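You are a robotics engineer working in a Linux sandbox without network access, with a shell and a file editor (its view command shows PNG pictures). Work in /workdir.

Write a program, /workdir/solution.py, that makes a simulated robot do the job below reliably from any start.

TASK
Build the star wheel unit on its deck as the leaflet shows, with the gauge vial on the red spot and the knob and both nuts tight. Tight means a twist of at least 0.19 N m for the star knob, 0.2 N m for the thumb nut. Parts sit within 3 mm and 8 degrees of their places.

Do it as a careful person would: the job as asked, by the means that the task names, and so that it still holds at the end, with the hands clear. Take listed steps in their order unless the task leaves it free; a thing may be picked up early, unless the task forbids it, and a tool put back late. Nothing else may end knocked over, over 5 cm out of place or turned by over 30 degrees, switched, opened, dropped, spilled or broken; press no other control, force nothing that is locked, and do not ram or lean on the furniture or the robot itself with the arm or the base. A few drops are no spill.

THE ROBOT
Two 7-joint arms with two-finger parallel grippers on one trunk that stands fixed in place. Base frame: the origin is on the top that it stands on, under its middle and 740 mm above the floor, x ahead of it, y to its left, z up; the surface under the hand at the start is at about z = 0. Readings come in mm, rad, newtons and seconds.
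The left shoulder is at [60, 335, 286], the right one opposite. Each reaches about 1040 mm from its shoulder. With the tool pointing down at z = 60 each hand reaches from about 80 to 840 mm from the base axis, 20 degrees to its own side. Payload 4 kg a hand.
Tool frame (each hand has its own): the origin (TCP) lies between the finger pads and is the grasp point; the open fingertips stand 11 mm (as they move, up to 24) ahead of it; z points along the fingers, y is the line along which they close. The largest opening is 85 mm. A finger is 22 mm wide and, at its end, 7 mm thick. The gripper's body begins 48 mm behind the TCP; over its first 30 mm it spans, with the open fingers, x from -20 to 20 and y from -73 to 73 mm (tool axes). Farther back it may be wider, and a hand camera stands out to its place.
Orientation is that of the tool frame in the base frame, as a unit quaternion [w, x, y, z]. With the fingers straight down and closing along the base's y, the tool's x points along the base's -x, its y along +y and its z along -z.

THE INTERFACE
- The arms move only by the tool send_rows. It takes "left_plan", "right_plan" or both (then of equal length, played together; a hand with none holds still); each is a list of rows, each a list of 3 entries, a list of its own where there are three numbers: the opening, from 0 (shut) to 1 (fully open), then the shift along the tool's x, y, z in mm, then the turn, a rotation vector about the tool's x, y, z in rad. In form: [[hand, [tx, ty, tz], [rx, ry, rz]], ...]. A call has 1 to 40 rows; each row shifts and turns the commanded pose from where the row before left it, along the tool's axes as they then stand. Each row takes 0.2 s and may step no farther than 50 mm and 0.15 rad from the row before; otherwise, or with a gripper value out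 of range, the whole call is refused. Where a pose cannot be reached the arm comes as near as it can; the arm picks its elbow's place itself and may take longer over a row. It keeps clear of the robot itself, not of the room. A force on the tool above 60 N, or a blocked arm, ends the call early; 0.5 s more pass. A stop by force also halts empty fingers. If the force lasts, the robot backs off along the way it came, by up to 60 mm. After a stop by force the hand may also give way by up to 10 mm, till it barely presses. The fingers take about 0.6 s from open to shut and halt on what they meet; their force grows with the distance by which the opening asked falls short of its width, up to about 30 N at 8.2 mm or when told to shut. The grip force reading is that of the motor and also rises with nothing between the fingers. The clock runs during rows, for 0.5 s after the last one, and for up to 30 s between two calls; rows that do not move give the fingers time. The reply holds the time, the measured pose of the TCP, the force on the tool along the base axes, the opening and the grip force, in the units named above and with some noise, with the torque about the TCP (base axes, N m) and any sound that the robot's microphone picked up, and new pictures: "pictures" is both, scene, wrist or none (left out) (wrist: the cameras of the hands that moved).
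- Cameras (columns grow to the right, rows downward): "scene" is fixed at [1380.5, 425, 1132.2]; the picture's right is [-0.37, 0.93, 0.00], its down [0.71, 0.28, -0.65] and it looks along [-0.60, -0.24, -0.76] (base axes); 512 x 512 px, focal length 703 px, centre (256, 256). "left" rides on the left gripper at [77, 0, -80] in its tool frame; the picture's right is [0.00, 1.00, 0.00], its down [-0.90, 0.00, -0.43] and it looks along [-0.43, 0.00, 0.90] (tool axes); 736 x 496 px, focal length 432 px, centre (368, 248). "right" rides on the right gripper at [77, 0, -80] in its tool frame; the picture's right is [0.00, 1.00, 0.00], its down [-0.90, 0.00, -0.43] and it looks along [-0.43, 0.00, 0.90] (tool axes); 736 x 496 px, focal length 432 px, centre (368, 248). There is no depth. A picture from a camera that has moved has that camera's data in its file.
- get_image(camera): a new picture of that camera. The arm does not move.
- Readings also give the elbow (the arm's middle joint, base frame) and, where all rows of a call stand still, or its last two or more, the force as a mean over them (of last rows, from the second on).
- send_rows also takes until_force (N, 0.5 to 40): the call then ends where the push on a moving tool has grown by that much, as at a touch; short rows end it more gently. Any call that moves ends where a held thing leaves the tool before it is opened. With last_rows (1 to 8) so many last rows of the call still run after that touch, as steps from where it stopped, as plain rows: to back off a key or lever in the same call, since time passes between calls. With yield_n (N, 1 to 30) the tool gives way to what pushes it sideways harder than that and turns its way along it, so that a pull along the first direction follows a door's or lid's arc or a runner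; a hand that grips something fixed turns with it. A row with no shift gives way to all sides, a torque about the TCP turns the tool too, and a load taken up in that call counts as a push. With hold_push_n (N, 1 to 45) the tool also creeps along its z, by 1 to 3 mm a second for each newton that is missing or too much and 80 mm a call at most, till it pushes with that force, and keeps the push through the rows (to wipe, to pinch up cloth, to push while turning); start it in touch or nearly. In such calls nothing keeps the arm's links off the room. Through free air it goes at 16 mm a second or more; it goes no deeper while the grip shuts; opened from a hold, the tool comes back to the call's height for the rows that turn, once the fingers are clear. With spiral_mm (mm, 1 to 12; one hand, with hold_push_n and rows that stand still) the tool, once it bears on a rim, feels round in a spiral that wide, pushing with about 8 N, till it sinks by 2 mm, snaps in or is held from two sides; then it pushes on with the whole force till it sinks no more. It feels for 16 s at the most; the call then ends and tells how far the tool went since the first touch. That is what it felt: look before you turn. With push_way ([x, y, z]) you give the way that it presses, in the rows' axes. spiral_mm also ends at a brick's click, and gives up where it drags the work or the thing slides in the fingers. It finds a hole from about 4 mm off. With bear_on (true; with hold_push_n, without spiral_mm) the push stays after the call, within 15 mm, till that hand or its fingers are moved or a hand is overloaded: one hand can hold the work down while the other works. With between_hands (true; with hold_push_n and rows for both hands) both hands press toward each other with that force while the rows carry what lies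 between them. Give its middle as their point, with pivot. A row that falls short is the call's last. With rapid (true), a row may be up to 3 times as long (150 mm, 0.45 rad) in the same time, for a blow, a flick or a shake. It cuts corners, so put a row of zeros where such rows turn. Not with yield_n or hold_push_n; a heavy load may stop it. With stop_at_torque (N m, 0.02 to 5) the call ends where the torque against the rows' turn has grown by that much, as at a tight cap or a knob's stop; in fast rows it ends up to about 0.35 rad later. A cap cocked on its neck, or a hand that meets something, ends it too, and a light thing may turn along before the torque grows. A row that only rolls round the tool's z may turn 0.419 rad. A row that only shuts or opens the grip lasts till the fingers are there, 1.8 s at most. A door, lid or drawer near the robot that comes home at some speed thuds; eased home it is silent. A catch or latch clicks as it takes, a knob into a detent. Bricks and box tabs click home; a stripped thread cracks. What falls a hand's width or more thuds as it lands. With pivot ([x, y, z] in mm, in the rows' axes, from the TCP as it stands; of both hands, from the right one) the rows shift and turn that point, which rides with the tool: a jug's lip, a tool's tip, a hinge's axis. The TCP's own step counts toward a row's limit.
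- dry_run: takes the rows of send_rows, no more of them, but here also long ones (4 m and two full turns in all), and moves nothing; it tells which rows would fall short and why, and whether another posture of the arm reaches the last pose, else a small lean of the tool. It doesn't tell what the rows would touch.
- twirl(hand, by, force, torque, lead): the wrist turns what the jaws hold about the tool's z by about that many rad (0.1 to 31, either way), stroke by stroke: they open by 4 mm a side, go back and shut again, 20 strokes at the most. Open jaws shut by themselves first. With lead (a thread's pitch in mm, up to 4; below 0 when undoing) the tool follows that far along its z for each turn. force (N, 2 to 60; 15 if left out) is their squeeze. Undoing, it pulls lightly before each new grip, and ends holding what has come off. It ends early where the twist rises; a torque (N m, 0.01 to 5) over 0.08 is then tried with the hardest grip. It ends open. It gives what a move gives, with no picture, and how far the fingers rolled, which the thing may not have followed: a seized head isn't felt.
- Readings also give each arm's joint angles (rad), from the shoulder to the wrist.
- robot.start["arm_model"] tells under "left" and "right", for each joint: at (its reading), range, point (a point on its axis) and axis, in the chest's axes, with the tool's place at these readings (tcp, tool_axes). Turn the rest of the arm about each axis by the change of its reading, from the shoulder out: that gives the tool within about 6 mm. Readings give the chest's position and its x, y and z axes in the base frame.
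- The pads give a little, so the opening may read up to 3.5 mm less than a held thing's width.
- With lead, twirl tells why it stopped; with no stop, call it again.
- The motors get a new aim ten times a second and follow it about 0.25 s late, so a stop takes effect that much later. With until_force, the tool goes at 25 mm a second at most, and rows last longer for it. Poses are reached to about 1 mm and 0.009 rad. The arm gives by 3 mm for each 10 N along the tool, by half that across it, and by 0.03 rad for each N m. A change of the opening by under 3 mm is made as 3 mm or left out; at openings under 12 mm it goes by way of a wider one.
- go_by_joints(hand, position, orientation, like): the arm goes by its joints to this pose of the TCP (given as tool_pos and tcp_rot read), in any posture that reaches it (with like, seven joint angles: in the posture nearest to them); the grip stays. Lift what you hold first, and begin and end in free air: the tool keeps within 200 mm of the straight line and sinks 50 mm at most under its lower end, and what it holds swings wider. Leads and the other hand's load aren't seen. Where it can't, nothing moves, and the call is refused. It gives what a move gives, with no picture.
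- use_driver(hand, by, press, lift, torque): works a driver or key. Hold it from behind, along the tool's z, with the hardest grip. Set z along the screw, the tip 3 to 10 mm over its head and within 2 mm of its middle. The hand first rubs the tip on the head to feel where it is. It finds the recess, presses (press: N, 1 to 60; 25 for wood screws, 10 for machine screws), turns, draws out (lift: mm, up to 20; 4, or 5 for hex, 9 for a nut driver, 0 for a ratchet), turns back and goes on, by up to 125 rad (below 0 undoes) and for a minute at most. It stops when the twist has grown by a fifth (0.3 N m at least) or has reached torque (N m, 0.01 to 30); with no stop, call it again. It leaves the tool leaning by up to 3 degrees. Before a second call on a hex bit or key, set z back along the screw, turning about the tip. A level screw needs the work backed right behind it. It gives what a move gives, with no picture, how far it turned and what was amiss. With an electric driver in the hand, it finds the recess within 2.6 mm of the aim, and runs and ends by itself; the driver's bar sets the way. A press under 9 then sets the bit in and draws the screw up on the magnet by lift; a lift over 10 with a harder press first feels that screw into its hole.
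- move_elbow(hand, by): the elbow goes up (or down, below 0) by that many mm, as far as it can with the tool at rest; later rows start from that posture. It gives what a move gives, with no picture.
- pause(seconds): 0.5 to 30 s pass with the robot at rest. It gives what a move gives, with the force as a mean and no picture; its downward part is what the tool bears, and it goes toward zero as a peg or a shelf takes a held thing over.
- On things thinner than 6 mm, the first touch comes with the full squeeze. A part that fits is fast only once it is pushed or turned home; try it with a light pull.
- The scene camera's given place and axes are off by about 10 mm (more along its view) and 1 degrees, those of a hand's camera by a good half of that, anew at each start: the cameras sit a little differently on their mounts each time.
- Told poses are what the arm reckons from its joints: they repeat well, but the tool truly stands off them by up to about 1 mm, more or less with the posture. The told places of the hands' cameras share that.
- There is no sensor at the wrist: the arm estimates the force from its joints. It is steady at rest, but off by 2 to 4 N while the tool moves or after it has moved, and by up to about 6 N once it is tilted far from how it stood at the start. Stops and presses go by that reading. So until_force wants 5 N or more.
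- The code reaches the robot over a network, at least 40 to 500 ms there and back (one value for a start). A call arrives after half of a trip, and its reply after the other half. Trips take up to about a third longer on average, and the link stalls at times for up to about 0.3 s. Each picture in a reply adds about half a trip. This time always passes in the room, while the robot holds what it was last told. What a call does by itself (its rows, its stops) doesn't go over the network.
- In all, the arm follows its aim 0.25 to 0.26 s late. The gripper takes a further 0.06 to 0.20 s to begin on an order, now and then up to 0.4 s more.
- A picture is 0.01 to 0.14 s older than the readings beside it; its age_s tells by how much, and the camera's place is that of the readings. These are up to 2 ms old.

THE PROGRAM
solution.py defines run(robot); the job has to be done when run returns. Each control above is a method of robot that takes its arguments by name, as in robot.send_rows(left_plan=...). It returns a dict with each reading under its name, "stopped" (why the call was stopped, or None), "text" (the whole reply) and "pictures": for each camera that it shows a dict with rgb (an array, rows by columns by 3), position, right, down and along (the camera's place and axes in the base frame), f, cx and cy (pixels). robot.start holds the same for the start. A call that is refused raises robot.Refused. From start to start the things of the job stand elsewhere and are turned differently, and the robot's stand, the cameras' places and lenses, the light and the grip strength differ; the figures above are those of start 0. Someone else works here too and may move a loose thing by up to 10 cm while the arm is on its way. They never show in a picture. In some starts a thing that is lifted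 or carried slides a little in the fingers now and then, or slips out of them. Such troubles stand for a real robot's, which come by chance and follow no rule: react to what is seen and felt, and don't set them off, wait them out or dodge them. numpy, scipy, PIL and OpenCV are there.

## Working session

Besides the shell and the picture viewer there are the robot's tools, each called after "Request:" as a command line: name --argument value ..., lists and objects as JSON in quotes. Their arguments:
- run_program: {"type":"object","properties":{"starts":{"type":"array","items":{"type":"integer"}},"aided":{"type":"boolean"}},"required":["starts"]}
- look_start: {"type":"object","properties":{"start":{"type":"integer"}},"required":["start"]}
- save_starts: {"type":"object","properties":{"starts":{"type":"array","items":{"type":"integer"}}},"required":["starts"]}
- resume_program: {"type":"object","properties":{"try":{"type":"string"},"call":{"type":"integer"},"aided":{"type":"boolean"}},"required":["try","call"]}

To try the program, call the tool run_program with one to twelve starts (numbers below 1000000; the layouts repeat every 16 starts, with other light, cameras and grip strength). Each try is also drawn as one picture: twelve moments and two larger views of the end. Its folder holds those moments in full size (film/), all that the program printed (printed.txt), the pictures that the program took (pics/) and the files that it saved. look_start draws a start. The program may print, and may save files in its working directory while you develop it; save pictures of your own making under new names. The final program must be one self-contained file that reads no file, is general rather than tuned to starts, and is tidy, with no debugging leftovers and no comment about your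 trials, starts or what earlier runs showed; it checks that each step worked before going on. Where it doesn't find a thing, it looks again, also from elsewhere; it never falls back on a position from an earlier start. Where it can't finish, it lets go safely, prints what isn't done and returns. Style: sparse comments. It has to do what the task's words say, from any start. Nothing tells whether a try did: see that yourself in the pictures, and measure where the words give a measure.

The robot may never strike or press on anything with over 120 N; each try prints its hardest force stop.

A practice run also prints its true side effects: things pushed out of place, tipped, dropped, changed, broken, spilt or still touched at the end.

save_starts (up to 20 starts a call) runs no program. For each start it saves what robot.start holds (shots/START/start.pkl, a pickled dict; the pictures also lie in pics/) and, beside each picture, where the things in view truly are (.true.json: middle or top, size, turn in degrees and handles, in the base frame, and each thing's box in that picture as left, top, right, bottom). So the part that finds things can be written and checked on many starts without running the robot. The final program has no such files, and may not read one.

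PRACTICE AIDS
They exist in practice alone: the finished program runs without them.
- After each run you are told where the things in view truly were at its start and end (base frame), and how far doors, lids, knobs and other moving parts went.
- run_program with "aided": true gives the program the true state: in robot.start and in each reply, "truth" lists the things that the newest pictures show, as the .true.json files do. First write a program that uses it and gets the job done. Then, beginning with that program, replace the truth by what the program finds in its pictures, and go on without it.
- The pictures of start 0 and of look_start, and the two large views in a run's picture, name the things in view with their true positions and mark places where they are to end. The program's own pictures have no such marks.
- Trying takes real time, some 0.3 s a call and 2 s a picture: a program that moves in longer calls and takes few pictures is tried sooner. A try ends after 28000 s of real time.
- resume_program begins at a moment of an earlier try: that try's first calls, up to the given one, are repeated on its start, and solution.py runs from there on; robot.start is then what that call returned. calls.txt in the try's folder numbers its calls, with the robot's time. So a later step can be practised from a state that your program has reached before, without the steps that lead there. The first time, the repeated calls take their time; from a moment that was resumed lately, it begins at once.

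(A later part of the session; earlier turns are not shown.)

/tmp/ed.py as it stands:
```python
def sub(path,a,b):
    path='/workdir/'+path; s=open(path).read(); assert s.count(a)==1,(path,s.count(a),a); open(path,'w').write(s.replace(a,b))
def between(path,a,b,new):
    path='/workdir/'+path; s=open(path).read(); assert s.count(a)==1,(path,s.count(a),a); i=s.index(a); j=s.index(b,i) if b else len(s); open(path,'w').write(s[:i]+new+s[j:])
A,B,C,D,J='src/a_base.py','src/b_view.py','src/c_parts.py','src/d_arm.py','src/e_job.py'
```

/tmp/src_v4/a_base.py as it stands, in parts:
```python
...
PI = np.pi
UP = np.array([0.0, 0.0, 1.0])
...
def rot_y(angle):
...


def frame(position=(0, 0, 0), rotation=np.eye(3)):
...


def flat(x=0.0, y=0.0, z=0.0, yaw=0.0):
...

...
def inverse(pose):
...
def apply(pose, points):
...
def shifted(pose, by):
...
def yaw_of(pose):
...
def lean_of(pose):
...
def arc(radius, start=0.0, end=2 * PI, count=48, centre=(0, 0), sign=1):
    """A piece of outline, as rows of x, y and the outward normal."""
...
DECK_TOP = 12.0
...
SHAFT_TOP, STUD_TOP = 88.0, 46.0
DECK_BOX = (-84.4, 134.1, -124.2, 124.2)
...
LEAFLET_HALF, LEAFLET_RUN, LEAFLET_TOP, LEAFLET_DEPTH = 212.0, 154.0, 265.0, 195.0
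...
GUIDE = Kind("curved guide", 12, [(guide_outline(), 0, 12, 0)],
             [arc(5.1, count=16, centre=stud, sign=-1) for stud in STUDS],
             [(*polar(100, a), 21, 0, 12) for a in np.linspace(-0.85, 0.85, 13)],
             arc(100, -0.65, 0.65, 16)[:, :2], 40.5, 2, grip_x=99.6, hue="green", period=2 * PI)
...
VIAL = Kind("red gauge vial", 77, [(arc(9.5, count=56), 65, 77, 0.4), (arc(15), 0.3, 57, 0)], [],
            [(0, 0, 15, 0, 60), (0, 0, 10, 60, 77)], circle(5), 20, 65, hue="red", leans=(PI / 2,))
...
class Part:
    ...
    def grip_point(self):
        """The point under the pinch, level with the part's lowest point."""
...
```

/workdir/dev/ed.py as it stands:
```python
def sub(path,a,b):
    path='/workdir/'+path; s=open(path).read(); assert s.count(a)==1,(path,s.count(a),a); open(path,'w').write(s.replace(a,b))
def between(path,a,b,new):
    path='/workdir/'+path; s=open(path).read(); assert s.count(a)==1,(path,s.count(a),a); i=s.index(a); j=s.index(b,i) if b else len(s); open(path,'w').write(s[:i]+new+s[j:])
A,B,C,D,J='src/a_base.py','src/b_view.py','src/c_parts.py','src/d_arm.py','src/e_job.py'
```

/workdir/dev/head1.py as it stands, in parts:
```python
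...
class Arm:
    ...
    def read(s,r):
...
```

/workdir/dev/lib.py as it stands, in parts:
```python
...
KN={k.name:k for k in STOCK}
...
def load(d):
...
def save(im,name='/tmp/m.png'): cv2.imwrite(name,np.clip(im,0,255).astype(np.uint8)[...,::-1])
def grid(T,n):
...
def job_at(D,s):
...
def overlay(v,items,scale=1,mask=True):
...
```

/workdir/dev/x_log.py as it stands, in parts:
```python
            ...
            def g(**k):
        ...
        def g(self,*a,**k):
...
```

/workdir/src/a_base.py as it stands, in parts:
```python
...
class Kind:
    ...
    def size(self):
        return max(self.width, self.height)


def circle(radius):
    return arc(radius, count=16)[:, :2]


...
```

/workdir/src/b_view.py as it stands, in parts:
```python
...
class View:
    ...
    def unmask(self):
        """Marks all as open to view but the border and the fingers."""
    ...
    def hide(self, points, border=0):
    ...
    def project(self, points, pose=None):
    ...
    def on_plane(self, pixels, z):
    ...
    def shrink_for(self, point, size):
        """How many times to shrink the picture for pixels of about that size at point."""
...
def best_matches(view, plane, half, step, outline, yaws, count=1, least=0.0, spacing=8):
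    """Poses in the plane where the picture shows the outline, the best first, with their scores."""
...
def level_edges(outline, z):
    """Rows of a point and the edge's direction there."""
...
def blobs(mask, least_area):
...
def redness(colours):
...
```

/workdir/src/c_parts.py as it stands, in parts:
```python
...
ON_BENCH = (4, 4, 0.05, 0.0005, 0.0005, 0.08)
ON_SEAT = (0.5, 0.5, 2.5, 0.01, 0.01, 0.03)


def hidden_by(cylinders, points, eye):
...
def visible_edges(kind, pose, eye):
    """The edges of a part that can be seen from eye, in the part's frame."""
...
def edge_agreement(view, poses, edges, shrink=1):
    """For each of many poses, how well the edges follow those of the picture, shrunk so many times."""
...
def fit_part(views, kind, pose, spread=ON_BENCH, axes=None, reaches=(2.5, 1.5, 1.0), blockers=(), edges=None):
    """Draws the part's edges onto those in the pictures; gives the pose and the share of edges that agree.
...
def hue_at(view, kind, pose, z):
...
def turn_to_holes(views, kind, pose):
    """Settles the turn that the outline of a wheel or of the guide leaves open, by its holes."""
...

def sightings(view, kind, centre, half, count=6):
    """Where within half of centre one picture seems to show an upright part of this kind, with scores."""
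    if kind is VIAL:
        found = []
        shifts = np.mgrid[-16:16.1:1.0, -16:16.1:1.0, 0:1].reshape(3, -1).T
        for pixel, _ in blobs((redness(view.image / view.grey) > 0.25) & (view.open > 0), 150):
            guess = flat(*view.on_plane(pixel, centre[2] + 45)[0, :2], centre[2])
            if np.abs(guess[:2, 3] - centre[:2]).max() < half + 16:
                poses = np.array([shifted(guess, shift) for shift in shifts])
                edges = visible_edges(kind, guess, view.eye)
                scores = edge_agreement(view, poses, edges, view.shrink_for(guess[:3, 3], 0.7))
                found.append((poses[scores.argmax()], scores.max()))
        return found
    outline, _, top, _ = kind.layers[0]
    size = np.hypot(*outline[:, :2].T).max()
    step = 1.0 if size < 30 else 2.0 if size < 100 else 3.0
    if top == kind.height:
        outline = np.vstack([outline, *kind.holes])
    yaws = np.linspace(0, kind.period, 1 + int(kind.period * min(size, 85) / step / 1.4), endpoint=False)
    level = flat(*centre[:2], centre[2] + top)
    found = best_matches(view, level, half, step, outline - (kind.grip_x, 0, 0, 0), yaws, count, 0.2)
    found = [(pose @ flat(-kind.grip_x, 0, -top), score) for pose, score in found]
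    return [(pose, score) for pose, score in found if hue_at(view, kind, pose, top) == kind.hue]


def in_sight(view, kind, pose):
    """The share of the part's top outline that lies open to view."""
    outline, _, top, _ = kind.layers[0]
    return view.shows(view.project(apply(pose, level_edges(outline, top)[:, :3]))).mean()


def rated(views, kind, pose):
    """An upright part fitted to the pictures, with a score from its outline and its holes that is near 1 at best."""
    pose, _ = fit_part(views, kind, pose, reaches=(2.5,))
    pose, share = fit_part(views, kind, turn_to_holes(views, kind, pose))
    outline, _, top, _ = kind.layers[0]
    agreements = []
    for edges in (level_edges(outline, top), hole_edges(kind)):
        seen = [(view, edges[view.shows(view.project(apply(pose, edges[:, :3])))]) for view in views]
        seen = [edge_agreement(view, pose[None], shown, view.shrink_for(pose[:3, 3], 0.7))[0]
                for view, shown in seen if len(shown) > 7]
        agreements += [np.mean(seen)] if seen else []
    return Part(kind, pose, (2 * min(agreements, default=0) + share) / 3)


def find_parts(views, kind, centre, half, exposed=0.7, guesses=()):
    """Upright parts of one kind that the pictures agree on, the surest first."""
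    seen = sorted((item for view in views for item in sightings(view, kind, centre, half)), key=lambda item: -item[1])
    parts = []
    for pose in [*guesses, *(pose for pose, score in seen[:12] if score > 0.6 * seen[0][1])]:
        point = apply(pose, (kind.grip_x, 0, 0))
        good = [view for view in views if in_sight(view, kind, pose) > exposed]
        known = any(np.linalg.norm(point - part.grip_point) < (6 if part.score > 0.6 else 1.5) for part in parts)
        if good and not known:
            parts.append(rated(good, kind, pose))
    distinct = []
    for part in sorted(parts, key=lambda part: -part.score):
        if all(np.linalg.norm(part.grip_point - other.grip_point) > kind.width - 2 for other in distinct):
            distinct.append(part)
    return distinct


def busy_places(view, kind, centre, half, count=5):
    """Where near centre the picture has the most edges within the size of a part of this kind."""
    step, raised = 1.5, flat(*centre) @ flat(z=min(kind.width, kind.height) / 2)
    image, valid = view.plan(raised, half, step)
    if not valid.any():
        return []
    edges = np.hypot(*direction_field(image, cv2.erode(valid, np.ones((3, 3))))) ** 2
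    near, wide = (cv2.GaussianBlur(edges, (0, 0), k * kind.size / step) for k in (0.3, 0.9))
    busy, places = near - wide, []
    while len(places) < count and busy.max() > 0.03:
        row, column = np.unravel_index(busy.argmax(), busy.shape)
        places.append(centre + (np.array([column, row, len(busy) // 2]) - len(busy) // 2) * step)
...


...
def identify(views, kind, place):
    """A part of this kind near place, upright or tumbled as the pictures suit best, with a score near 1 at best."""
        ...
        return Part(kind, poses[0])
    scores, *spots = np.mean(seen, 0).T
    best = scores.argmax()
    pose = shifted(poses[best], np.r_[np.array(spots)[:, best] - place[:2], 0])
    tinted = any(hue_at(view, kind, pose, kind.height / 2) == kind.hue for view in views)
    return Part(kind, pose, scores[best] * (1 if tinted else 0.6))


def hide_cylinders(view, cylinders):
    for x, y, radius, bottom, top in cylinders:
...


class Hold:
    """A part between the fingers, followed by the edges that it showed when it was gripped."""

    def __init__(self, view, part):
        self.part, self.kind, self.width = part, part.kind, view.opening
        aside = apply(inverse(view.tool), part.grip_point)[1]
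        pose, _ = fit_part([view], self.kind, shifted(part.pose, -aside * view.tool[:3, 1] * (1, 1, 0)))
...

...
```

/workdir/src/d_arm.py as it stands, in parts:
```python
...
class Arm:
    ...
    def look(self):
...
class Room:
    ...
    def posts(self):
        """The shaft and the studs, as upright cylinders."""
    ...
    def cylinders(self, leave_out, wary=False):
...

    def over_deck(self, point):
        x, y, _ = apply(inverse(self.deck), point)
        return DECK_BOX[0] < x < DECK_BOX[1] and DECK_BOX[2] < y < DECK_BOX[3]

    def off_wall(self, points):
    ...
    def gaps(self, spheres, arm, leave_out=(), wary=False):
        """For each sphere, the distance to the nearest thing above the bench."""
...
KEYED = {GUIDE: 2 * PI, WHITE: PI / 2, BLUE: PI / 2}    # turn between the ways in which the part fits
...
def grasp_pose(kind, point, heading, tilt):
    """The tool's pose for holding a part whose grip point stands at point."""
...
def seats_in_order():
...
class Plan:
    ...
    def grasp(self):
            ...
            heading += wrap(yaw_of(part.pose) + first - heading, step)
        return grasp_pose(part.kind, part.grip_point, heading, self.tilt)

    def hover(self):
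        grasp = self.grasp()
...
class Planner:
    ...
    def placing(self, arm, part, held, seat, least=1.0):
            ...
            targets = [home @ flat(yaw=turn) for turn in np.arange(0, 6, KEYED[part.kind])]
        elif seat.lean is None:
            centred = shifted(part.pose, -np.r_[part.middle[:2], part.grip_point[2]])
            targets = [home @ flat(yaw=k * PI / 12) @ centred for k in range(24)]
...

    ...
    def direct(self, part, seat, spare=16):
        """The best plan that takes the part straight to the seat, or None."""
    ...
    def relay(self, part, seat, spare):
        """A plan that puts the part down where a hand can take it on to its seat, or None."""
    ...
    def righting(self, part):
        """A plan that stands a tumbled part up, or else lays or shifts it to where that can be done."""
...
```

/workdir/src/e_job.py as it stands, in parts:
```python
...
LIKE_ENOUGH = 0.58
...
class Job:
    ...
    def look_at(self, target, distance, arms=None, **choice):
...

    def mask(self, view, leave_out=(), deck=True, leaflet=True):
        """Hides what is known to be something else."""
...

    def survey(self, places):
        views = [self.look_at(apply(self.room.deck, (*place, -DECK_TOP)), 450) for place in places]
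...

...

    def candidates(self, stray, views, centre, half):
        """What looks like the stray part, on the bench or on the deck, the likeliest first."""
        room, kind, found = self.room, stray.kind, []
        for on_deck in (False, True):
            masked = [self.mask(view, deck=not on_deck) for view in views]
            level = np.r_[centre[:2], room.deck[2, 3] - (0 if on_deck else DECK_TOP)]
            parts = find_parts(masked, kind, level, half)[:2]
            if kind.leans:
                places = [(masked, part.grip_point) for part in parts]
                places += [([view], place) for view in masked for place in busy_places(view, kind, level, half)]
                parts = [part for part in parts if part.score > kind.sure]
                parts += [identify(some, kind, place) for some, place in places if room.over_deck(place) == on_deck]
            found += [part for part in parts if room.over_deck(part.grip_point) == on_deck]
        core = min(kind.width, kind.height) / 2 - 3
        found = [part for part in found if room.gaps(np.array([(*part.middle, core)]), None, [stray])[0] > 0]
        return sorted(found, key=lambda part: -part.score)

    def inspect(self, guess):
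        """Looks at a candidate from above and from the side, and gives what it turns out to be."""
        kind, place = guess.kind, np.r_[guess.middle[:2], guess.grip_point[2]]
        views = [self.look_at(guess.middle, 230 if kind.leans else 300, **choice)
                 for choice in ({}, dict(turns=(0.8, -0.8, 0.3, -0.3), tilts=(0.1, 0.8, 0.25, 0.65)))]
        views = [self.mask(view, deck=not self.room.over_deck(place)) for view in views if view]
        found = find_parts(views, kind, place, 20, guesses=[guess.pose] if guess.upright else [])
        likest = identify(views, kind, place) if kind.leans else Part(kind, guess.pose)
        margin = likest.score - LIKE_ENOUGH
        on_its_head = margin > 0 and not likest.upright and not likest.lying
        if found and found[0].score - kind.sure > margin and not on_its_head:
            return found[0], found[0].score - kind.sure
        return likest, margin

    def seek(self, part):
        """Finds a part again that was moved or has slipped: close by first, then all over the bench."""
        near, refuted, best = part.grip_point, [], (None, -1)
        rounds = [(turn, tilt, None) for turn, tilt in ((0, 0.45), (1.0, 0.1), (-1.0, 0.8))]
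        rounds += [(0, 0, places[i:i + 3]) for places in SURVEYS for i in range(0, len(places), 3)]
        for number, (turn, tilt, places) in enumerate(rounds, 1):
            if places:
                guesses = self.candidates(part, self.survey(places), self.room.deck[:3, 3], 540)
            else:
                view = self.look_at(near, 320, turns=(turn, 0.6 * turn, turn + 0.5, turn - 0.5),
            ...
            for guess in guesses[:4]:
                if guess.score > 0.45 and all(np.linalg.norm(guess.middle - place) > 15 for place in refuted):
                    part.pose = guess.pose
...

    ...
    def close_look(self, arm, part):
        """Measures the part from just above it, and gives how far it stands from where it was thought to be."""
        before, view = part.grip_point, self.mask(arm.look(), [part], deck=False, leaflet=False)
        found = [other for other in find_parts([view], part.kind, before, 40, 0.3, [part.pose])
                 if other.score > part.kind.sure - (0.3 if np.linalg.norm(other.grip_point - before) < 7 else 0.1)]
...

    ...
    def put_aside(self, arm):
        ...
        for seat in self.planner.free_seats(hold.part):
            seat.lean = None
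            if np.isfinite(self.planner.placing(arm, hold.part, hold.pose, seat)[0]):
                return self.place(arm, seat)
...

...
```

View /tmp/m.png

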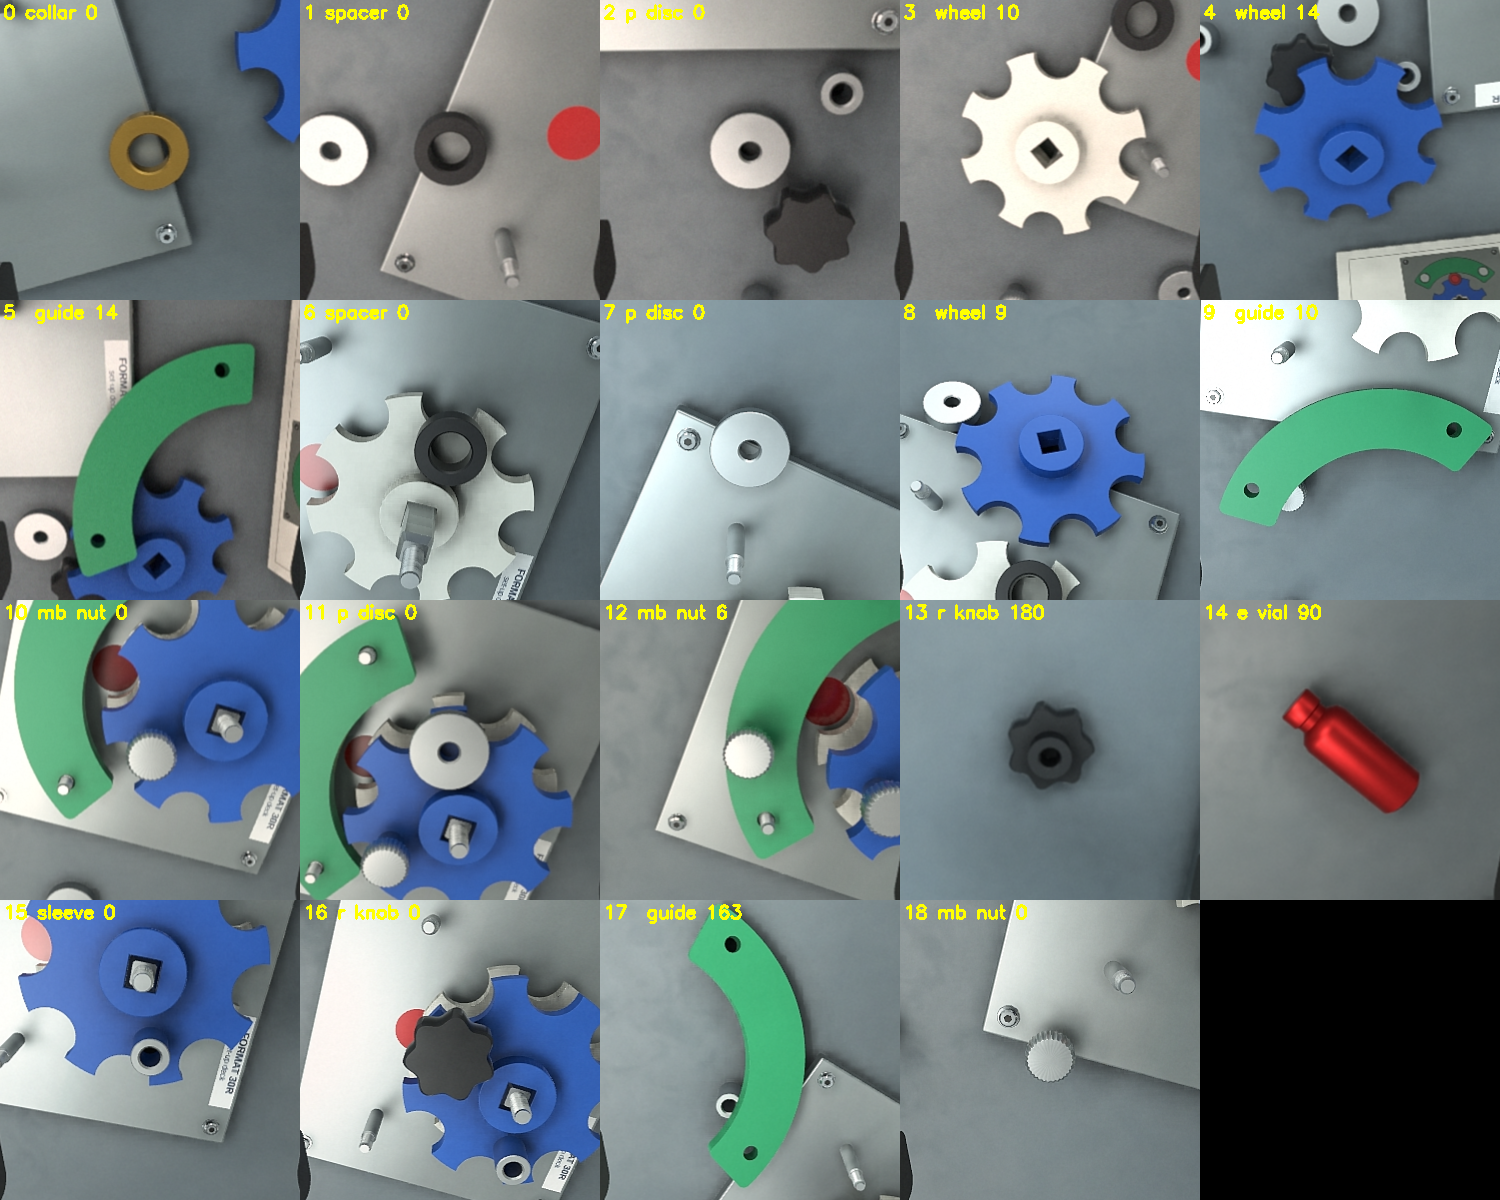

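```bash
cd /workdir; cat > /tmp/e.py <<'E'
exec(open('/workdir/dev/ed.py').read())
sub(C,'''ON_SEAT = (0.5, 0.5, 2.5, 0.01, 0.01, 0.03)
''','''ON_SEAT = (0.5, 0.5, 2.5, 0.01, 0.01, 0.03)
ASKEW = (6, 6, 10, 0.15, 0.15, 0.08)
''')
between(C,'def sightings(view','def in_sight','''def sightings(view, kind, plane, half, count=6):
    """Where on the plane, within half of its origin, a picture seems to show a part of this kind; with scores."""
    if kind is VIAL:
        found, centre = [], plane[:3, 3]
        shifts = np.mgrid[-16:16.1:1.0, -16:16.1:1.0, 0:1].reshape(3, -1).T
        for pixel, _ in blobs((redness(view.image / view.grey) > 0.25) & (view.open > 0), 150):
            guess = flat(*view.on_plane(pixel, centre[2] + 45)[0, :2], centre[2])
            if np.abs(guess[:2, 3] - centre[:2]).max() < half + 16:
                poses = np.array([shifted(guess, shift) for shift in shifts])
                edges = visible_edges(kind, guess, view.eye)
                scores = edge_agreement(view, poses, edges, view.shrink_for(guess[:3, 3], 0.7))
                found.append((poses[scores.argmax()], scores.max()))
        return found
    outline, _, top, _ = kind.layers[0]
    size = np.hypot(*outline[:, :2].T).max()
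    step = 1.0 if size < 30 else 2.0 if size < 100 else 3.0
    if top == kind.height:
        outline = np.vstack([outline, *kind.holes])
    yaws = np.linspace(0, kind.period, 1 + int(kind.period * min(size, 85) / step / 1.4), endpoint=False)
    found = best_matches(view, plane @ flat(z=top), half, step, outline - (kind.grip_x, 0, 0, 0), yaws, count, 0.2)
    found = [(pose @ flat(-kind.grip_x, 0, -top), score) for pose, score in found]
    return [(pose, score) for pose, score in found if hue_at(view, kind, pose, top) == kind.hue]


''')
sub(C,'''    seen = sorted((item for view in views for item in sightings(view, kind, centre, half)), key=lambda item: -item[1])
''','''    seen = [item for view in views for item in sightings(view, kind, flat(*centre), half)]
    seen.sort(key=lambda item: -item[1])
''')
sub(C,'''def rated(views, kind, pose):''','''def rated(views, kind, pose, spread=ON_BENCH):''')
sub(C,'''    pose, _ = fit_part(views, kind, pose, reaches=(2.5,))
    pose, share = fit_part(views, kind, turn_to_holes(views, kind, pose))
''','''    pose, _ = fit_part(views, kind, pose, spread, reaches=(2.5,))
    pose, share = fit_part(views, kind, turn_to_holes(views, kind, pose), spread)
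''')
sub(C,'''def busy_places(''','''def find_askew(views, kind, centre, half):
    """The best fit of a flat part that is propped up on something, at any height and slant."""
    slants = [(lean, 2 * PI * k / count) for lean, count in ((0, 1), (0.2, 6), (0.45, 10)) for k in range(count)]
    planes = [flat(*centre[:2], z + 40 * lean, way) @ frame(rotation=rot_y(lean))
              for lean, way in slants for z in (5, 25, 45)]
    seen = sorted((item for plane in planes for item in sightings(views[0], kind, plane, half, 1)),
                  key=lambda item: -item[1])
    parts = [Part(kind, flat(*centre))]
    for pose, _ in seen[:6]:
        for some in (views[:1], views):
            axes = flat(*Part(kind, pose).middle)
            pose, _ = fit_part(some, kind, pose, ASKEW, axes, (4, 4, 2.5, 1.5))
        parts.append(rated(views, kind, pose, ASKEW))
    return max(parts, key=lambda part: part.score * part.upright)


def busy_places(''')
E
python3 /tmp/e.py
cat > dev/t_askew.py <<'E'
exec(open('/workdir/dev/lib.py').read())
S=pickle.load(open('/workdir/dev/samples.pkl','rb')); T=[]
def views_of(s):
    return [View(dict(sh['pic'],rgb=cv2.imdecode(sh['pic']['rgb'],1)),sh['pose'],s['D']['arms'][sh['side']]['mount'],sh['opening']) for sh in s['shots']]
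def sh(p): m=apply(p.pose,(82.5*(p.kind is GUIDE),0,p.kind.height/2)); return '%s lean %.0f s%.2f'%(m.round(1),np.degrees(lean_of(p.pose)),p.score)
if __name__=='__main__':
  for i in map(int,sys.argv[1:]):
    s=S[i]; kind=KN[s['name']]; V=views_of(s); job=job_at(s['D'],s['shots'][0]); stray=[p for p in job.room.parts if p.lost][0]; near=stray.grip_point
    print(i,s['name'],s['true'])
    for v in V: job.mask(v,deck=False)
    for v in V[:3]:
        t=time.time(); p=find_askew([v],kind,near,130); print('   one',sh(p),'%.1fs'%(time.time()-t))
    t=time.time(); p=find_askew(V[3:],kind,np.array(s['true'][0])+(5,5,0),30); print('   two',sh(p),'%.1fs'%(time.time()-t))
    u=V[4].project(p.middle); T.append(cv2.getRectSubPix(overlay(V[4],[(kind,p.pose,(255,0,255))]),(360,360),tuple(map(float,u))))
  save(grid(T,4))
E
python3 dev/t_askew.py 3 4 5 8 9 17 0 2
```

```text
3 white star wheel ([455.0, 142.0, 22.0], 61.0, 10)
   one [455.4 142.3  22.7] lean 10 s0.93 5.4s
   one [455.6 142.4  22.9] lean 10 s0.92 5.1s
   one [454.9 143.3  22.9] lean 10 s0.96 4.4s
   two [455.3 142.5  21.8] lean 9 s0.91 3.3s
4 blue star wheel ([363.0, -98.0, 26.0], 128.0, 14)
   one [363.3 -98.1  26.8] lean 13 s0.92 5.4s
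   one [363.6 -98.   26.5] lean 13 s0.92 5.1s
   one [363.8 -97.2  26.3] lean 13 s0.92 5.2s
   two [363.  -98.3  26.3] lean 13 s0.93 3.3s
5 curved guide ([452.0, -96.0, 27.0], 142.0, 14)
   one [452.7 -95.7  28.4] lean 13 s0.95 22.9s
   one [454.6 -94.3  35.1] lean 22 s0.88 22.5s
   one [453.2 -93.8  29.9] lean 15 s0.95 22.3s
   two [453.  -96.1  27.7] lean 14 s0.95 15.6s
8 blue star wheel ([734.0, 14.0, 22.0], 34.0, 9)
   one [734.4  14.1  21.2] lean 9 s0.96 4.6s
   one [734.7  14.3  21.4] lean 9 s0.97 4.4s
   one [734.4  13.8  21.2] lean 9 s0.97 4.4s
   two [734.5  14.2  21.8] lean 9 s0.92 3.0s
9 curved guide ([468.0, 24.0, 26.0], 115.0, 10)
   one [469.2  24.   25.7] lean 10 s0.96 23.0s
   one [469.   24.6  26.1] lean 10 s0.94 23.1s
   one [468.7  24.1  25.6] lean 10 s0.95 23.4s
   two [468.9  24.6  25.3] lean 10 s0.93 15.6s
17 curved guide ([704.0, 183.0, 20.0], -143.0, 163)
   one [704.4 182.5  19.9] lean 17 s0.92 23.1s
   one [704.2 182.4  22.2] lean 7 s0.94 23.9s
   one [705.  182.5  19.9] lean 17 s0.94 23.6s
   two [704.3 182.3  20.9] lean 17 s0.93 15.8s
0 bronze collar ([668.0, -18.0, 17.0], -46.0, 0)
   one [667.5 -17.9  17.5] lean 5 s0.93 1.2s
   one [666.7 -18.2  18.2] lean 4 s0.92 1.3s
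   one [667.6 -18.8  15. ] lean 4 s0.96 1.2s
   two [667.4 -18.   17.1] lean 1 s0.92 0.5s
2 clamp disc ([373.0, -8.0, 5.0], -161.0, 0)
   one [372.5  -8.5   5.4] lean 13 s0.99 1.2s
   one [373.4  -8.6   4.6] lean 3 s0.95 1.2s
   one [373.7  -7.7   4.8] lean 3 s0.96 1.2s
   two [373.   -8.3   3.6] lean 3 s0.95 0.6s
```

View /tmp/m.png

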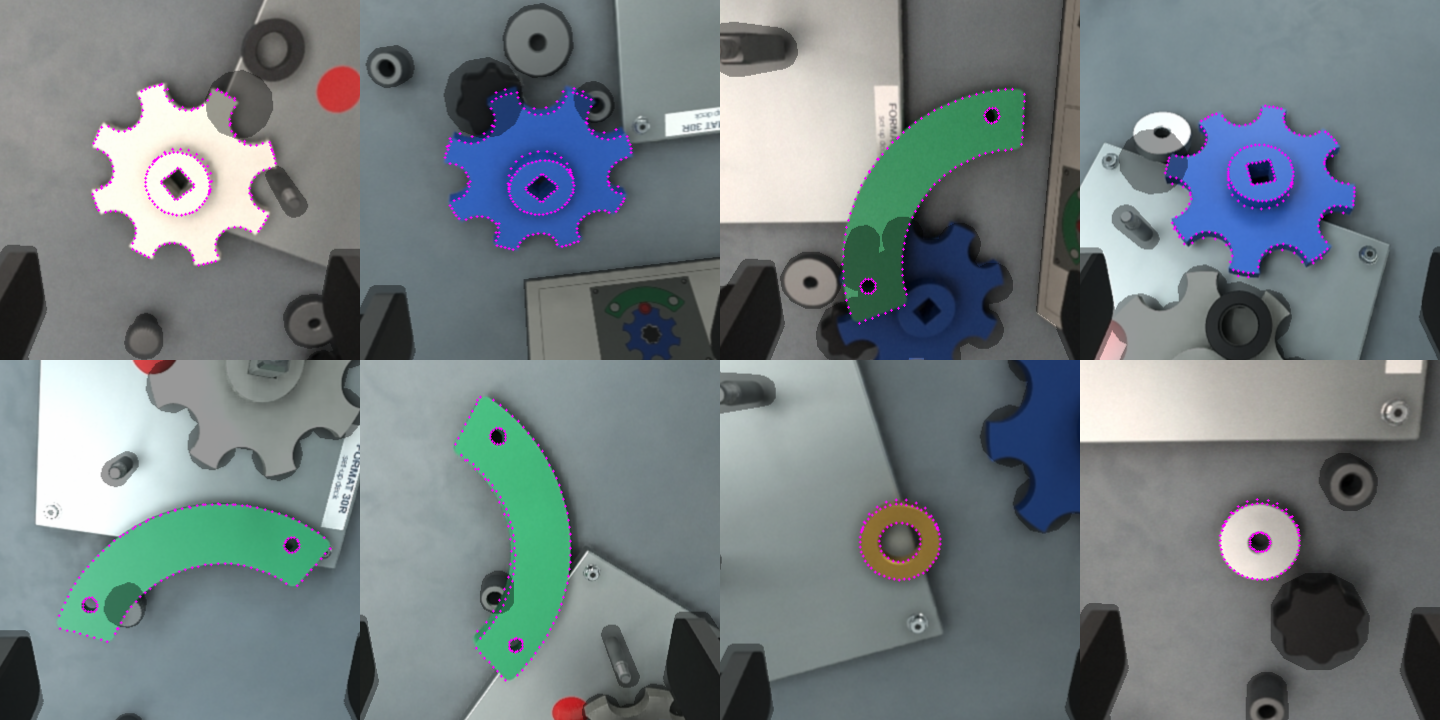

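```bash
cd /workdir; cat > /tmp/e.py <<'E'
exec(open('/workdir/dev/ed.py').read())
sub(A,'''        return max(self.width, self.height)
''','''        return max(self.width, self.height)

    @property
    def squat(self):
        return self.height <= self.width / 2
''')
sub(C,'''    """The best fit of a flat part that is propped up on something, at any height and slant."""''','''    """The best fit of a squat part at any height and slant; it scores less than an equal fit on a level top."""''')
sub(C,'''    return max(parts, key=lambda part: part.score * part.upright)
''','''    best = max((part for part in parts if part.upright), key=lambda part: part.score)
    return replace(best, score=best.score - 0.1)
''')
sub(C,'''    parts = [Part(kind, flat(*centre))]
    for pose, _ in seen[:6]:''','''    parts = [Part(kind, flat(*centre))]
    for pose, _ in seen[:6]:''')
sub(C,'''    scores, *spots = np.mean(seen, 0).T
    best = scores.argmax()
''','''    scores, *spots = np.mean(seen, 0).T
    scores -= 0.04 * np.maximum(np.hypot(*np.std(seen, 0).T[1:]) - 2.5, 0)
    best = scores.argmax()
''')
sub(C,'apply(inverse(view.tool), part.grip_point)[1]','apply(inverse(view.tool), part.pinch)[1]')
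sub(D,'''    def over_deck(self, point):
        x, y, _ = apply(inverse(self.deck), point)
        return DECK_BOX[0] < x < DECK_BOX[1] and DECK_BOX[2] < y < DECK_BOX[3]
''','''    def tops(self):
        """The middles and half sizes of the flat tops above the bench."""
        return [(apply(self.deck, (25, 0, 0)), 130)] + [
            (apply(part.pose, (part.kind.grip_x, 0, part.kind.layers[0][2])), 90)
            for part in self.parts if part.kind in KEYED and not part.lost]

    def bears(self, point, stray):
        """Whether the stray part could rest at that point, with something under it and nothing in its way."""
        core = min(stray.kind.width, stray.kind.height) / 2
        spheres = np.array([(*point, stray.kind.width / 4), (*(point + core * UP), core - 3)])
        under, within = self.gaps(spheres, None, [stray])
        return within > 0 and (under < 0 or point[2] < 5)
''')
sub(D,'''        return grasp_pose(part.kind, part.grip_point, heading, self.tilt)

    def hover''','''        return part.pose @ grasp_pose(part.kind, (part.kind.grip_x, 0, 0), heading - yaw_of(part.pose), self.tilt)

    def hover''')
sub(D,'''        elif seat.lean is None:
            centred''','''        elif seat.lean is None:
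            centred''')
sub(J,'''            seat.lean = None
            if np.isfinite''','''            seat.lean = 0 if hold.part.upright else None
            if np.isfinite''')
between(J,'    def mask(self','    def survey(','''    def mask(self, view, leave_out=(), level=0, deck=True, leaflet=True):
        """Hides what is known to be something else and rises above that level."""
        room = self.room
        view.unmask()
        if deck and level < 5:
            view.hide(apply(room.deck, [(x, y, z) for x in DECK_BOX[:2] for y in DECK_BOX[2:] for z in (0, -DECK_TOP)]))
        if leaflet:
            view.hide(apply(room.leaflet, [(x, y, z) for y in (-LEAFLET_HALF, LEAFLET_HALF)
                                           for x, z in ((0, 0), (-LEAFLET_RUN, LEAFLET_TOP), (-LEAFLET_DEPTH, 0))]))
        known = [part.cylinders() for part in room.parts if part not in leave_out and not part.lost]
        for x, y, radius, bottom, top in np.vstack([room.posts(), *known]):
            if top > level + 3:
                rim = arc(radius + 2.5, count=12, centre=(x, y))
                view.hide(np.vstack([level_edges(rim, z)[:, :3] for z in (max(bottom, level), top)]))
        return view

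''')
between(C,'def hide_cylinders','class Hold','')
between(J,'    def candidates(self','    def seek(self','''    def candidates(self, stray, views, centre, half):
        """What looks like the stray part, on the bench or on top of something, the likeliest first."""
        room, kind, found = self.room, stray.kind, []
        levels = [(np.r_[centre[:2], room.deck[2, 3] - DECK_TOP], half)]
        levels += [(middle, size) for middle, size in room.tops() if np.abs(middle - centre)[:2].max() < half + size]
        for middle, size in levels:
            masked = [self.mask(view, level=middle[2]) for view in views]
            parts = [part for part in find_parts(masked, kind, middle, size) if room.bears(part.grip_point, stray)][:2]
            if kind.leans:
                places = [(masked, part.grip_point) for part in parts]
                places += [([view], place) for view in masked for place in busy_places(view, kind, middle, size)]
                parts = [part for part in parts if part.score > kind.sure]
                parts += [identify(some, kind, place) for some, place in places if room.bears(place, stray)]
            found += [part for part in parts if room.bears(part.grip_point, stray)]
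        if len(views) == 1:
            found += self.propped_up(kind, views, centre, 130, found)
        return sorted(found, key=lambda part: -part.score)

    def propped_up(self, kind, views, centre, half, found):
        """The best fit at a slant, for a squat part of which no level fit is convincing."""
        if not (kind.squat and views) or any(part.score > 0.85 for part in found):
            return []
        masked = [self.mask(view, level=SHAFT_TOP * (kind in KEYED), deck=False) for view in views]
        return [find_askew(masked, kind, centre, half)]

    def inspect(self, guess):
        """Looks at a candidate from above and from the side; gives what it turns out to be, and how surely."""
        kind, place = guess.kind, np.r_[guess.middle[:2], guess.grip_point[2]]
        views = [self.look_at(guess.middle, 230 if kind.leans else 300, **choice)
                 for choice in ({}, dict(turns=(0.8, -0.8, 0.3, -0.3), tilts=(0.1, 0.8, 0.25, 0.65)))]
        views = [self.mask(view, level=place[2]) for view in views if view]
        found = find_parts(views, kind, place, 20, guesses=[guess.pose] if lean_of(guess.pose) < 0.01 else [])
        likest = identify(views, kind, place) if kind.leans else Part(kind, guess.pose)
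        found += self.propped_up(kind, views, place, 30, found)
        best = max(found, key=lambda part: part.score, default=Part(kind, guess.pose))
        margin = likest.score - LIKE_ENOUGH
        on_its_head = margin > 0 and not likest.upright and not likest.lying
        if best.score - kind.sure > margin and not on_its_head:
            return best, best.score - kind.sure
        return likest, margin

''')
sub(J,'''all(np.linalg.norm(guess.middle - place) > 15 for place in refuted):''','''all(np.linalg.norm((guess.middle - place) * (1, 1, 2)) > 15 for place in refuted):''')
sub(J,'''        before, view = part.grip_point, self.mask(arm.look(), [part], deck=False, leaflet=False)
''','''        before, level = part.grip_point, part.middle[2] - part.kind.height / 2
        view = self.mask(arm.look(), [part], level, deck=False, leaflet=False)
''')
E
python3 /tmp/e.py
cat > dev/t_samp2.py <<'E'
exec(open('/workdir/dev/t_askew.py').read().split('if __name__')[0])
for i in map(int,sys.argv[1:]):
    s=S[i]; kind=KN[s['name']]; V=views_of(s); job=job_at(s['D'],s['shots'][0]); stray=[p for p in job.room.parts if p.lost][0]; near=stray.grip_point
    print(i,s['name'],s['true']); c=np.array(s['true'][0]); pick=None
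    def cen(p): return apply(p.pose,(82.5*(p.kind is GUIDE),0,p.kind.height/2))
    for v in V[:3 if kind is not GUIDE else 1]:
        t=time.time(); G=[g for g in job.candidates(stray,[v],near,170) if g.score>.45][:4]
        print('   ',' | '.join(('*' if np.linalg.norm(cen(p)-c)<6 else '')+sh(p) for p in G[:3]),'%.0fs'%(time.time()-t))
        pick=pick or (G[0] if G else None)
    if pick is None: continue
    it=iter(V[3:]); job.look_at=lambda *a,**k: next(it); stray.pose=pick.pose
    p,m=job.inspect(pick); print('    => %s margin %.2f'%(sh(p),m),'OK' if np.linalg.norm(cen(p)-c)<3 else 'BAD',end=' ')
    stray.pose,stray.lost=p.pose,False
    seats=[x for x in seats_in_order() if x[0].kind is kind][0]
    for a in job.arms: a.deck=job.room.deck
    try:
        b=job.planner.righting(stray) if not stray.upright else job.planner.direct(stray,seats[0]) or job.planner.direct(stray,seats[0],8) or job.planner.relay(stray,seats[0],16) or job.planner.relay(stray,seats[0],8)
        print(b and (b.arm.side,round(b.tilt,2),b.spare,round(b.cost,2),b.seat.on_bench))
    except Trouble as e: print(e)
E
python3 dev/t_samp2.py 0 1 2 3 4 5 6 7 8 > /tmp/a.txt 2>&1 & python3 dev/t_samp2.py 9 10 11 12 13 14 15 16 17 18 > /tmp/b.txt 2>&1; wait; cat /tmp/a.txt /tmp/b.txt | sed 's/  */ /g'
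```

```text
0 bronze collar ([668.0, -18.0, 17.0], -46.0, 0)
 *[667.2 -18. 17.4] lean 0 s0.93 | *[667.7 -18.9 17.4] lean 0 s0.76 | *[667.5 -18.6 17.4] lean 0 s0.76 2s
 *[666.8 -18. 17.4] lean 0 s0.91 | *[667.7 -19.1 17.4] lean 0 s0.79 | *[667.5 -18.5 17.4] lean 0 s0.79 2s
 *[666.7 -18.1 17.4] lean 0 s0.93 | *[665.9 -18.2 17.4] lean 0 s0.83 | *[666.2 -18.9 17.4] lean 0 s0.82 2s
 => [667.4 -17.9 17.4] lean 0 s0.90 margin 0.20 OK ('left', 0.5, 16, np.float64(2.54), False)
1 black spacer ([518.0, 125.0, 19.0], 14.0, 0)
 *[518.5 125. 19.4] lean 0 s0.83 | *[518.8 125. 17.9] lean 3 s0.79 | *[518.6 123.8 19.4] lean 0 s0.71 3s
 *[519.4 125.4 19.4] lean 0 s0.83 | *[520.2 125.1 19.4] lean 0 s0.77 | *[520.7 125.2 19.4] lean 0 s0.77 3s
 *[518.8 125.8 19.4] lean 0 s0.87 | *[519.3 126.2 19.4] lean 0 s0.72 | *[518.7 126.7 19.4] lean 0 s0.72 2s
 => [519.7 123.7 19.4] lean 0 s0.75 margin 0.17 OK ('left', 0, 16, np.float64(1.26), False)
2 clamp disc ([373.0, -8.0, 5.0], -161.0, 0)
 *[373.3 -8.3 5.4] lean 0 s0.97 | *[373.3 -8.3 5.4] lean 0 s0.88 | *[373.5 -8.4 5.4] lean 0 s0.88 2s
 *[373.9 -8.4 5.4] lean 0 s0.94 | *[374. -8.5 5.4] lean 0 s0.91 | *[373.9 -8.4 5.4] lean 0 s0.91 2s
 *[373.9 -7.4 5.4] lean 0 s0.96 | *[373.9 -7.4 5.4] lean 0 s0.92 | *[374.8 -7.3 5.4] lean 0 s0.92 2s
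 => [373.8 -8.3 5.4] lean 0 s0.89 margin 0.31 OK ('left', 0, 16, np.float64(0.9), False)
3 white star wheel ([455.0, 142.0, 22.0], 61.0, 10)
 *[455.4 142.3 22.7] lean 10 s0.83 | *[455.3 142.2 23.4] lean 0 s0.51 5s
 *[455.6 142.4 23. ] lean 10 s0.82 6s
 *[454.9 143.3 22.9] lean 10 s0.86 | *[454.8 143.4 23.4] lean 0 s0.60 5s
 => [455.3 142.5 21.9] lean 9 s0.81 margin 0.11 OK ('left', 0, 16, np.float64(0.02), False)
4 blue star wheel ([363.0, -98.0, 26.0], 128.0, 14)
 *[363.3 -98.1 27. ] lean 13 s0.81 6s
 *[363.7 -97.9 26.8] lean 13 s0.82 5s
 *[363.8 -97.2 26.4] lean 14 s0.82 5s
 => [363. -98.3 26.4] lean 14 s0.83 margin 0.13 OK ('left', 0, 16, np.float64(0.01), False)
5 curved guide ([452.0, -96.0, 27.0], 142.0, 14)
 *[452.9 -95.7 28.3] lean 14 s0.82 | [450.1 -93.9 18.4] lean 0 s0.76 24s
 => [452.9 -96. 27.5] lean 14 s0.82 margin 0.12 OK ('left', 0.26, 16, np.float64(0.72), False)
6 black spacer ([642.0, -6.0, 39.0], 65.0, 0)
 *[642.6 -6.8 39.1] lean 0 s0.77 | *[643. -8. 39.1] lean 0 s0.66 | *[643.1 -8.1 39.1] lean 0 s0.65 4s
 *[643. -6.1 39.1] lean 0 s0.86 | [612.2 62.8 39.1] lean 0 s0.57 | *[643.9 -6.7 39.1] lean 0 s0.54 3s
 *[642. -6.8 39.1] lean 0 s0.76 | *[642.3 -6.9 39.1] lean 0 s0.66 | *[642. -6.8 39.1] lean 0 s0.64 3s
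 => [642.9 -6.3 39. ] lean 0 s0.77 margin 0.17 OK ('left', 0, 16, np.float64(1.27), False)
7 clamp disc ([723.0, 91.0, 17.0], 47.0, 0)
 *[724.2 91. 17. ] lean 0 s0.96 | *[724.6 90.4 17. ] lean 0 s0.68 | *[724.2 91. 17. ] lean 0 s0.67 3s
 *[723.9 91.5 17. ] lean 0 s0.90 | *[724.5 90.8 17. ] lean 0 s0.67 | *[724.3 90.6 17. ] lean 0 s0.67 3s
 *[723.5 91.7 17. ] lean 0 s0.96 | *[723.5 91.7 17. ] lean 0 s0.77 | [904.9 199.2 21. ] lean 90 s0.62 3s
 => [724.1 91.5 16.9] lean 0 s0.90 margin 0.20 OK ('left', 0.26, 16, np.float64(1.65), False)
8 blue star wheel ([734.0, 14.0, 22.0], 34.0, 9)
 *[734.4 14.1 21.2] lean 9 s0.87 5s
 *[734.7 14.3 21.4] lean 9 s0.87 5s
 *[734.4 13.8 21.2] lean 9 s0.87 5s
 => [734.5 14.2 21.8] lean 9 s0.82 margin 0.12 OK ('left', 0.5, 16, np.float64(1.04), False)
9 curved guide ([468.0, 24.0, 26.0], 115.0, 10)
 *[469.2 24. 25.7] lean 10 s0.85 | [470.5 23.4 18. ] lean 0 s0.54 25s
 => [468.9 24.6 25.2] lean 10 s0.83 margin 0.13 OK ('left', 0, 16, np.float64(1.52), False)
10 thumb nut ([575.0, 34.0, 81.0], 138.0, 0)
 *[574.8 33.6 81.3] lean 0 s0.91 | *[575.3 33.3 81.3] lean 0 s0.83 | [519.8 -69.9 23. ] lean 72 s0.51 3s
 *[575.1 33.6 81.3] lean 0 s0.86 | *[576. 33.4 81.3] lean 0 s0.84 | [560.2 -35.7 79.6] lean 72 s0.59 5s
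 *[574.2 33.8 81.3] lean 0 s0.80 | *[574.8 33.8 81.3] lean 0 s0.65 | [518.2 -65.8 23. ] lean 72 s0.57 4s
 => [575. 32.9 81.3] lean 0 s0.80 margin 0.22 OK ('left', 0, 16, np.float64(0.05), False)
11 clamp disc ([642.0, 18.0, 73.0], -73.0, 0)
 *[641.6 17.7 73.3] lean 0 s0.93 | *[641.6 17.7 73.3] lean 0 s0.64 3s
 *[642.4 18.8 73.3] lean 0 s0.97 | *[642.4 18.8 73.3] lean 0 s0.69 3s
 *[641. 18.4 73.3] lean 0 s0.95 | *[641. 18.4 73.3] lean 0 s0.78 | [570.3 144. 20.7] lean 90 s0.53 3s
 => [642. 18.3 73.2] lean 0 s0.87 margin 0.17 OK ('left', 0, 16, np.float64(1.35), False)
12 thumb nut ([568.0, 102.0, 57.0], 128.0, 6)
 *[568.6 103.8 59.3] lean 0 s0.97 | *[568.9 103. 59.3] lean 0 s0.81 | [522.3 -66.5 24. ] lean 90 s0.54 6s
 *[569.2 104.2 59.3] lean 0 s0.86 | *[569.2 104.2 59.3] lean 0 s0.78 | *[568.6 104.3 59.3] lean 0 s0.77 6s
 *[568.2 103.7 59.3] lean 0 s0.76 | *[568.8 103.8 59.3] lean 0 s0.71 | [520.1 -61.8 24. ] lean 90 s0.68 4s
 => [568.7 102.8 59.3] lean 0 s0.80 margin 0.22 OK ('left', 0, 16, np.float64(0.0), False)
13 star knob ([381.0, 33.0, 14.0], 172.0, 180)
 *[381.1 32.6 13.7] lean 180 s0.83 | *[380.9 33. 13.7] lean 180 s0.82 | *[384.1 33.9 13.7] lean 0 s0.74 6s
 *[380.8 33.1 13.7] lean 180 s0.80 | *[381.5 34. 13.7] lean 180 s0.80 | [384.3 38.9 13.7] lean 0 s0.70 6s
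 *[381.6 33. 13.7] lean 180 s0.83 | *[381. 33.5 13.7] lean 180 s0.83 | *[384.3 34.4 13.7] lean 0 s0.73 5s
 => [381.1 32.6 13.7] lean 180 s0.83 margin 0.25 OK ('right', np.float64(0.78), 16, np.float64(2.57), True)
14 red gauge vial ([604.0, 275.0, 15.0], -1.0, 90)
 *[604.4 274.7 14.7] lean 90 s0.92 | *[602.9 275.9 14.7] lean 90 s0.91 | [605.4 259.7 14.7] lean 90 s0.78 2s
 *[604. 271.9 14.7] lean 90 s0.79 | [598.8 76.7 84.8] lean 0 s0.78 | [602.7 249.3 14.7] lean 90 s0.69 3s
 *[602. 275.8 14.7] lean 90 s0.91 | *[603.9 275.9 14.7] lean 90 s0.90 | [596.8 245. 14.7] lean 90 s0.53 2s
 => [604.6 276.8 14.7] lean 90 s0.93 margin 0.35 OK ('left', np.float64(0.39), 16, np.float64(1.1), True)
15 steel sleeve ([561.0, -11.0, 79.0], 38.0, 0)
 *[561. -11.3 79.5] lean 0 s0.99 | *[561. -11.3 79.5] lean 0 s0.89 | *[561.1 -11.7 79.5] lean 0 s0.89 2s
 *[561.3 -11.4 79.5] lean 0 s0.94 | [537.7 -71.7 21.6] lean 90 s0.49 | [708.2 -65.3 22.6] lean 0 s0.47 2s
 *[561.1 -10.9 79.5] lean 0 s0.93 | [530.5 -70.1 21.6] lean 90 s0.49 | [554. -67.6 21.6] lean 90 s0.48 2s
 => [561.3 -11.3 79.5] lean 0 s0.81 margin 0.23 OK ('left', 0, 16, np.float64(1.02), False)
16 star knob ([617.0, 45.0, 82.0], -5.0, 0)
 *[616.9 45.5 82.5] lean 0 s0.69 | *[617.9 47.3 82.5] lean 180 s0.49 3s
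 *[616.6 45.1 82.5] lean 0 s0.83 | [689.4 150.5 22.6] lean 90 s0.52 | [521. -57.5 30.3] lean 54 s0.49 4s
 *[617.1 45.2 82.5] lean 0 s0.71 | [607.4 -60.8 82.5] lean 180 s0.48 | [606.8 -60.8 82.5] lean 180 s0.47 5s
 => [616.5 45.2 82.6] lean 0 s0.80 margin 0.16 OK ('left', 0, 16, np.float64(0.14), False)
17 curved guide ([704.0, 183.0, 20.0], -143.0, 163)
 *[704.4 182.5 19.9] lean 17 s0.81 | [707.9 184.4 5.6] lean 0 s0.62 24s
 => [704.4 182.3 20.9] lean 17 s0.84 margin 0.14 OK None
18 thumb nut ([479.0, 96.0, 25.0], -32.0, 0)
 *[478.6 96.2 24.6] lean 0 s0.97 | *[479.1 95.9 24.6] lean 0 s0.70 | [516.1 -67. 23.9] lean 90 s0.51 5s
 *[478.4 95.8 24.6] lean 0 s0.90 | *[473.8 93.5 24.6] lean 180 s0.63 | *[477. 95.5 24.6] lean 0 s0.58 5s
 *[478.4 95.7 24.6] lean 0 s0.89 | *[478.9 95.7 24.6] lean 0 s0.75 | [533.1 -63.2 23.9] lean 90 s0.55 4s
 => [478.2 95.7 24.7] lean 0 s0.82 margin 0.12 OK ('left', 0, 16, np.float64(0.0), False)
```

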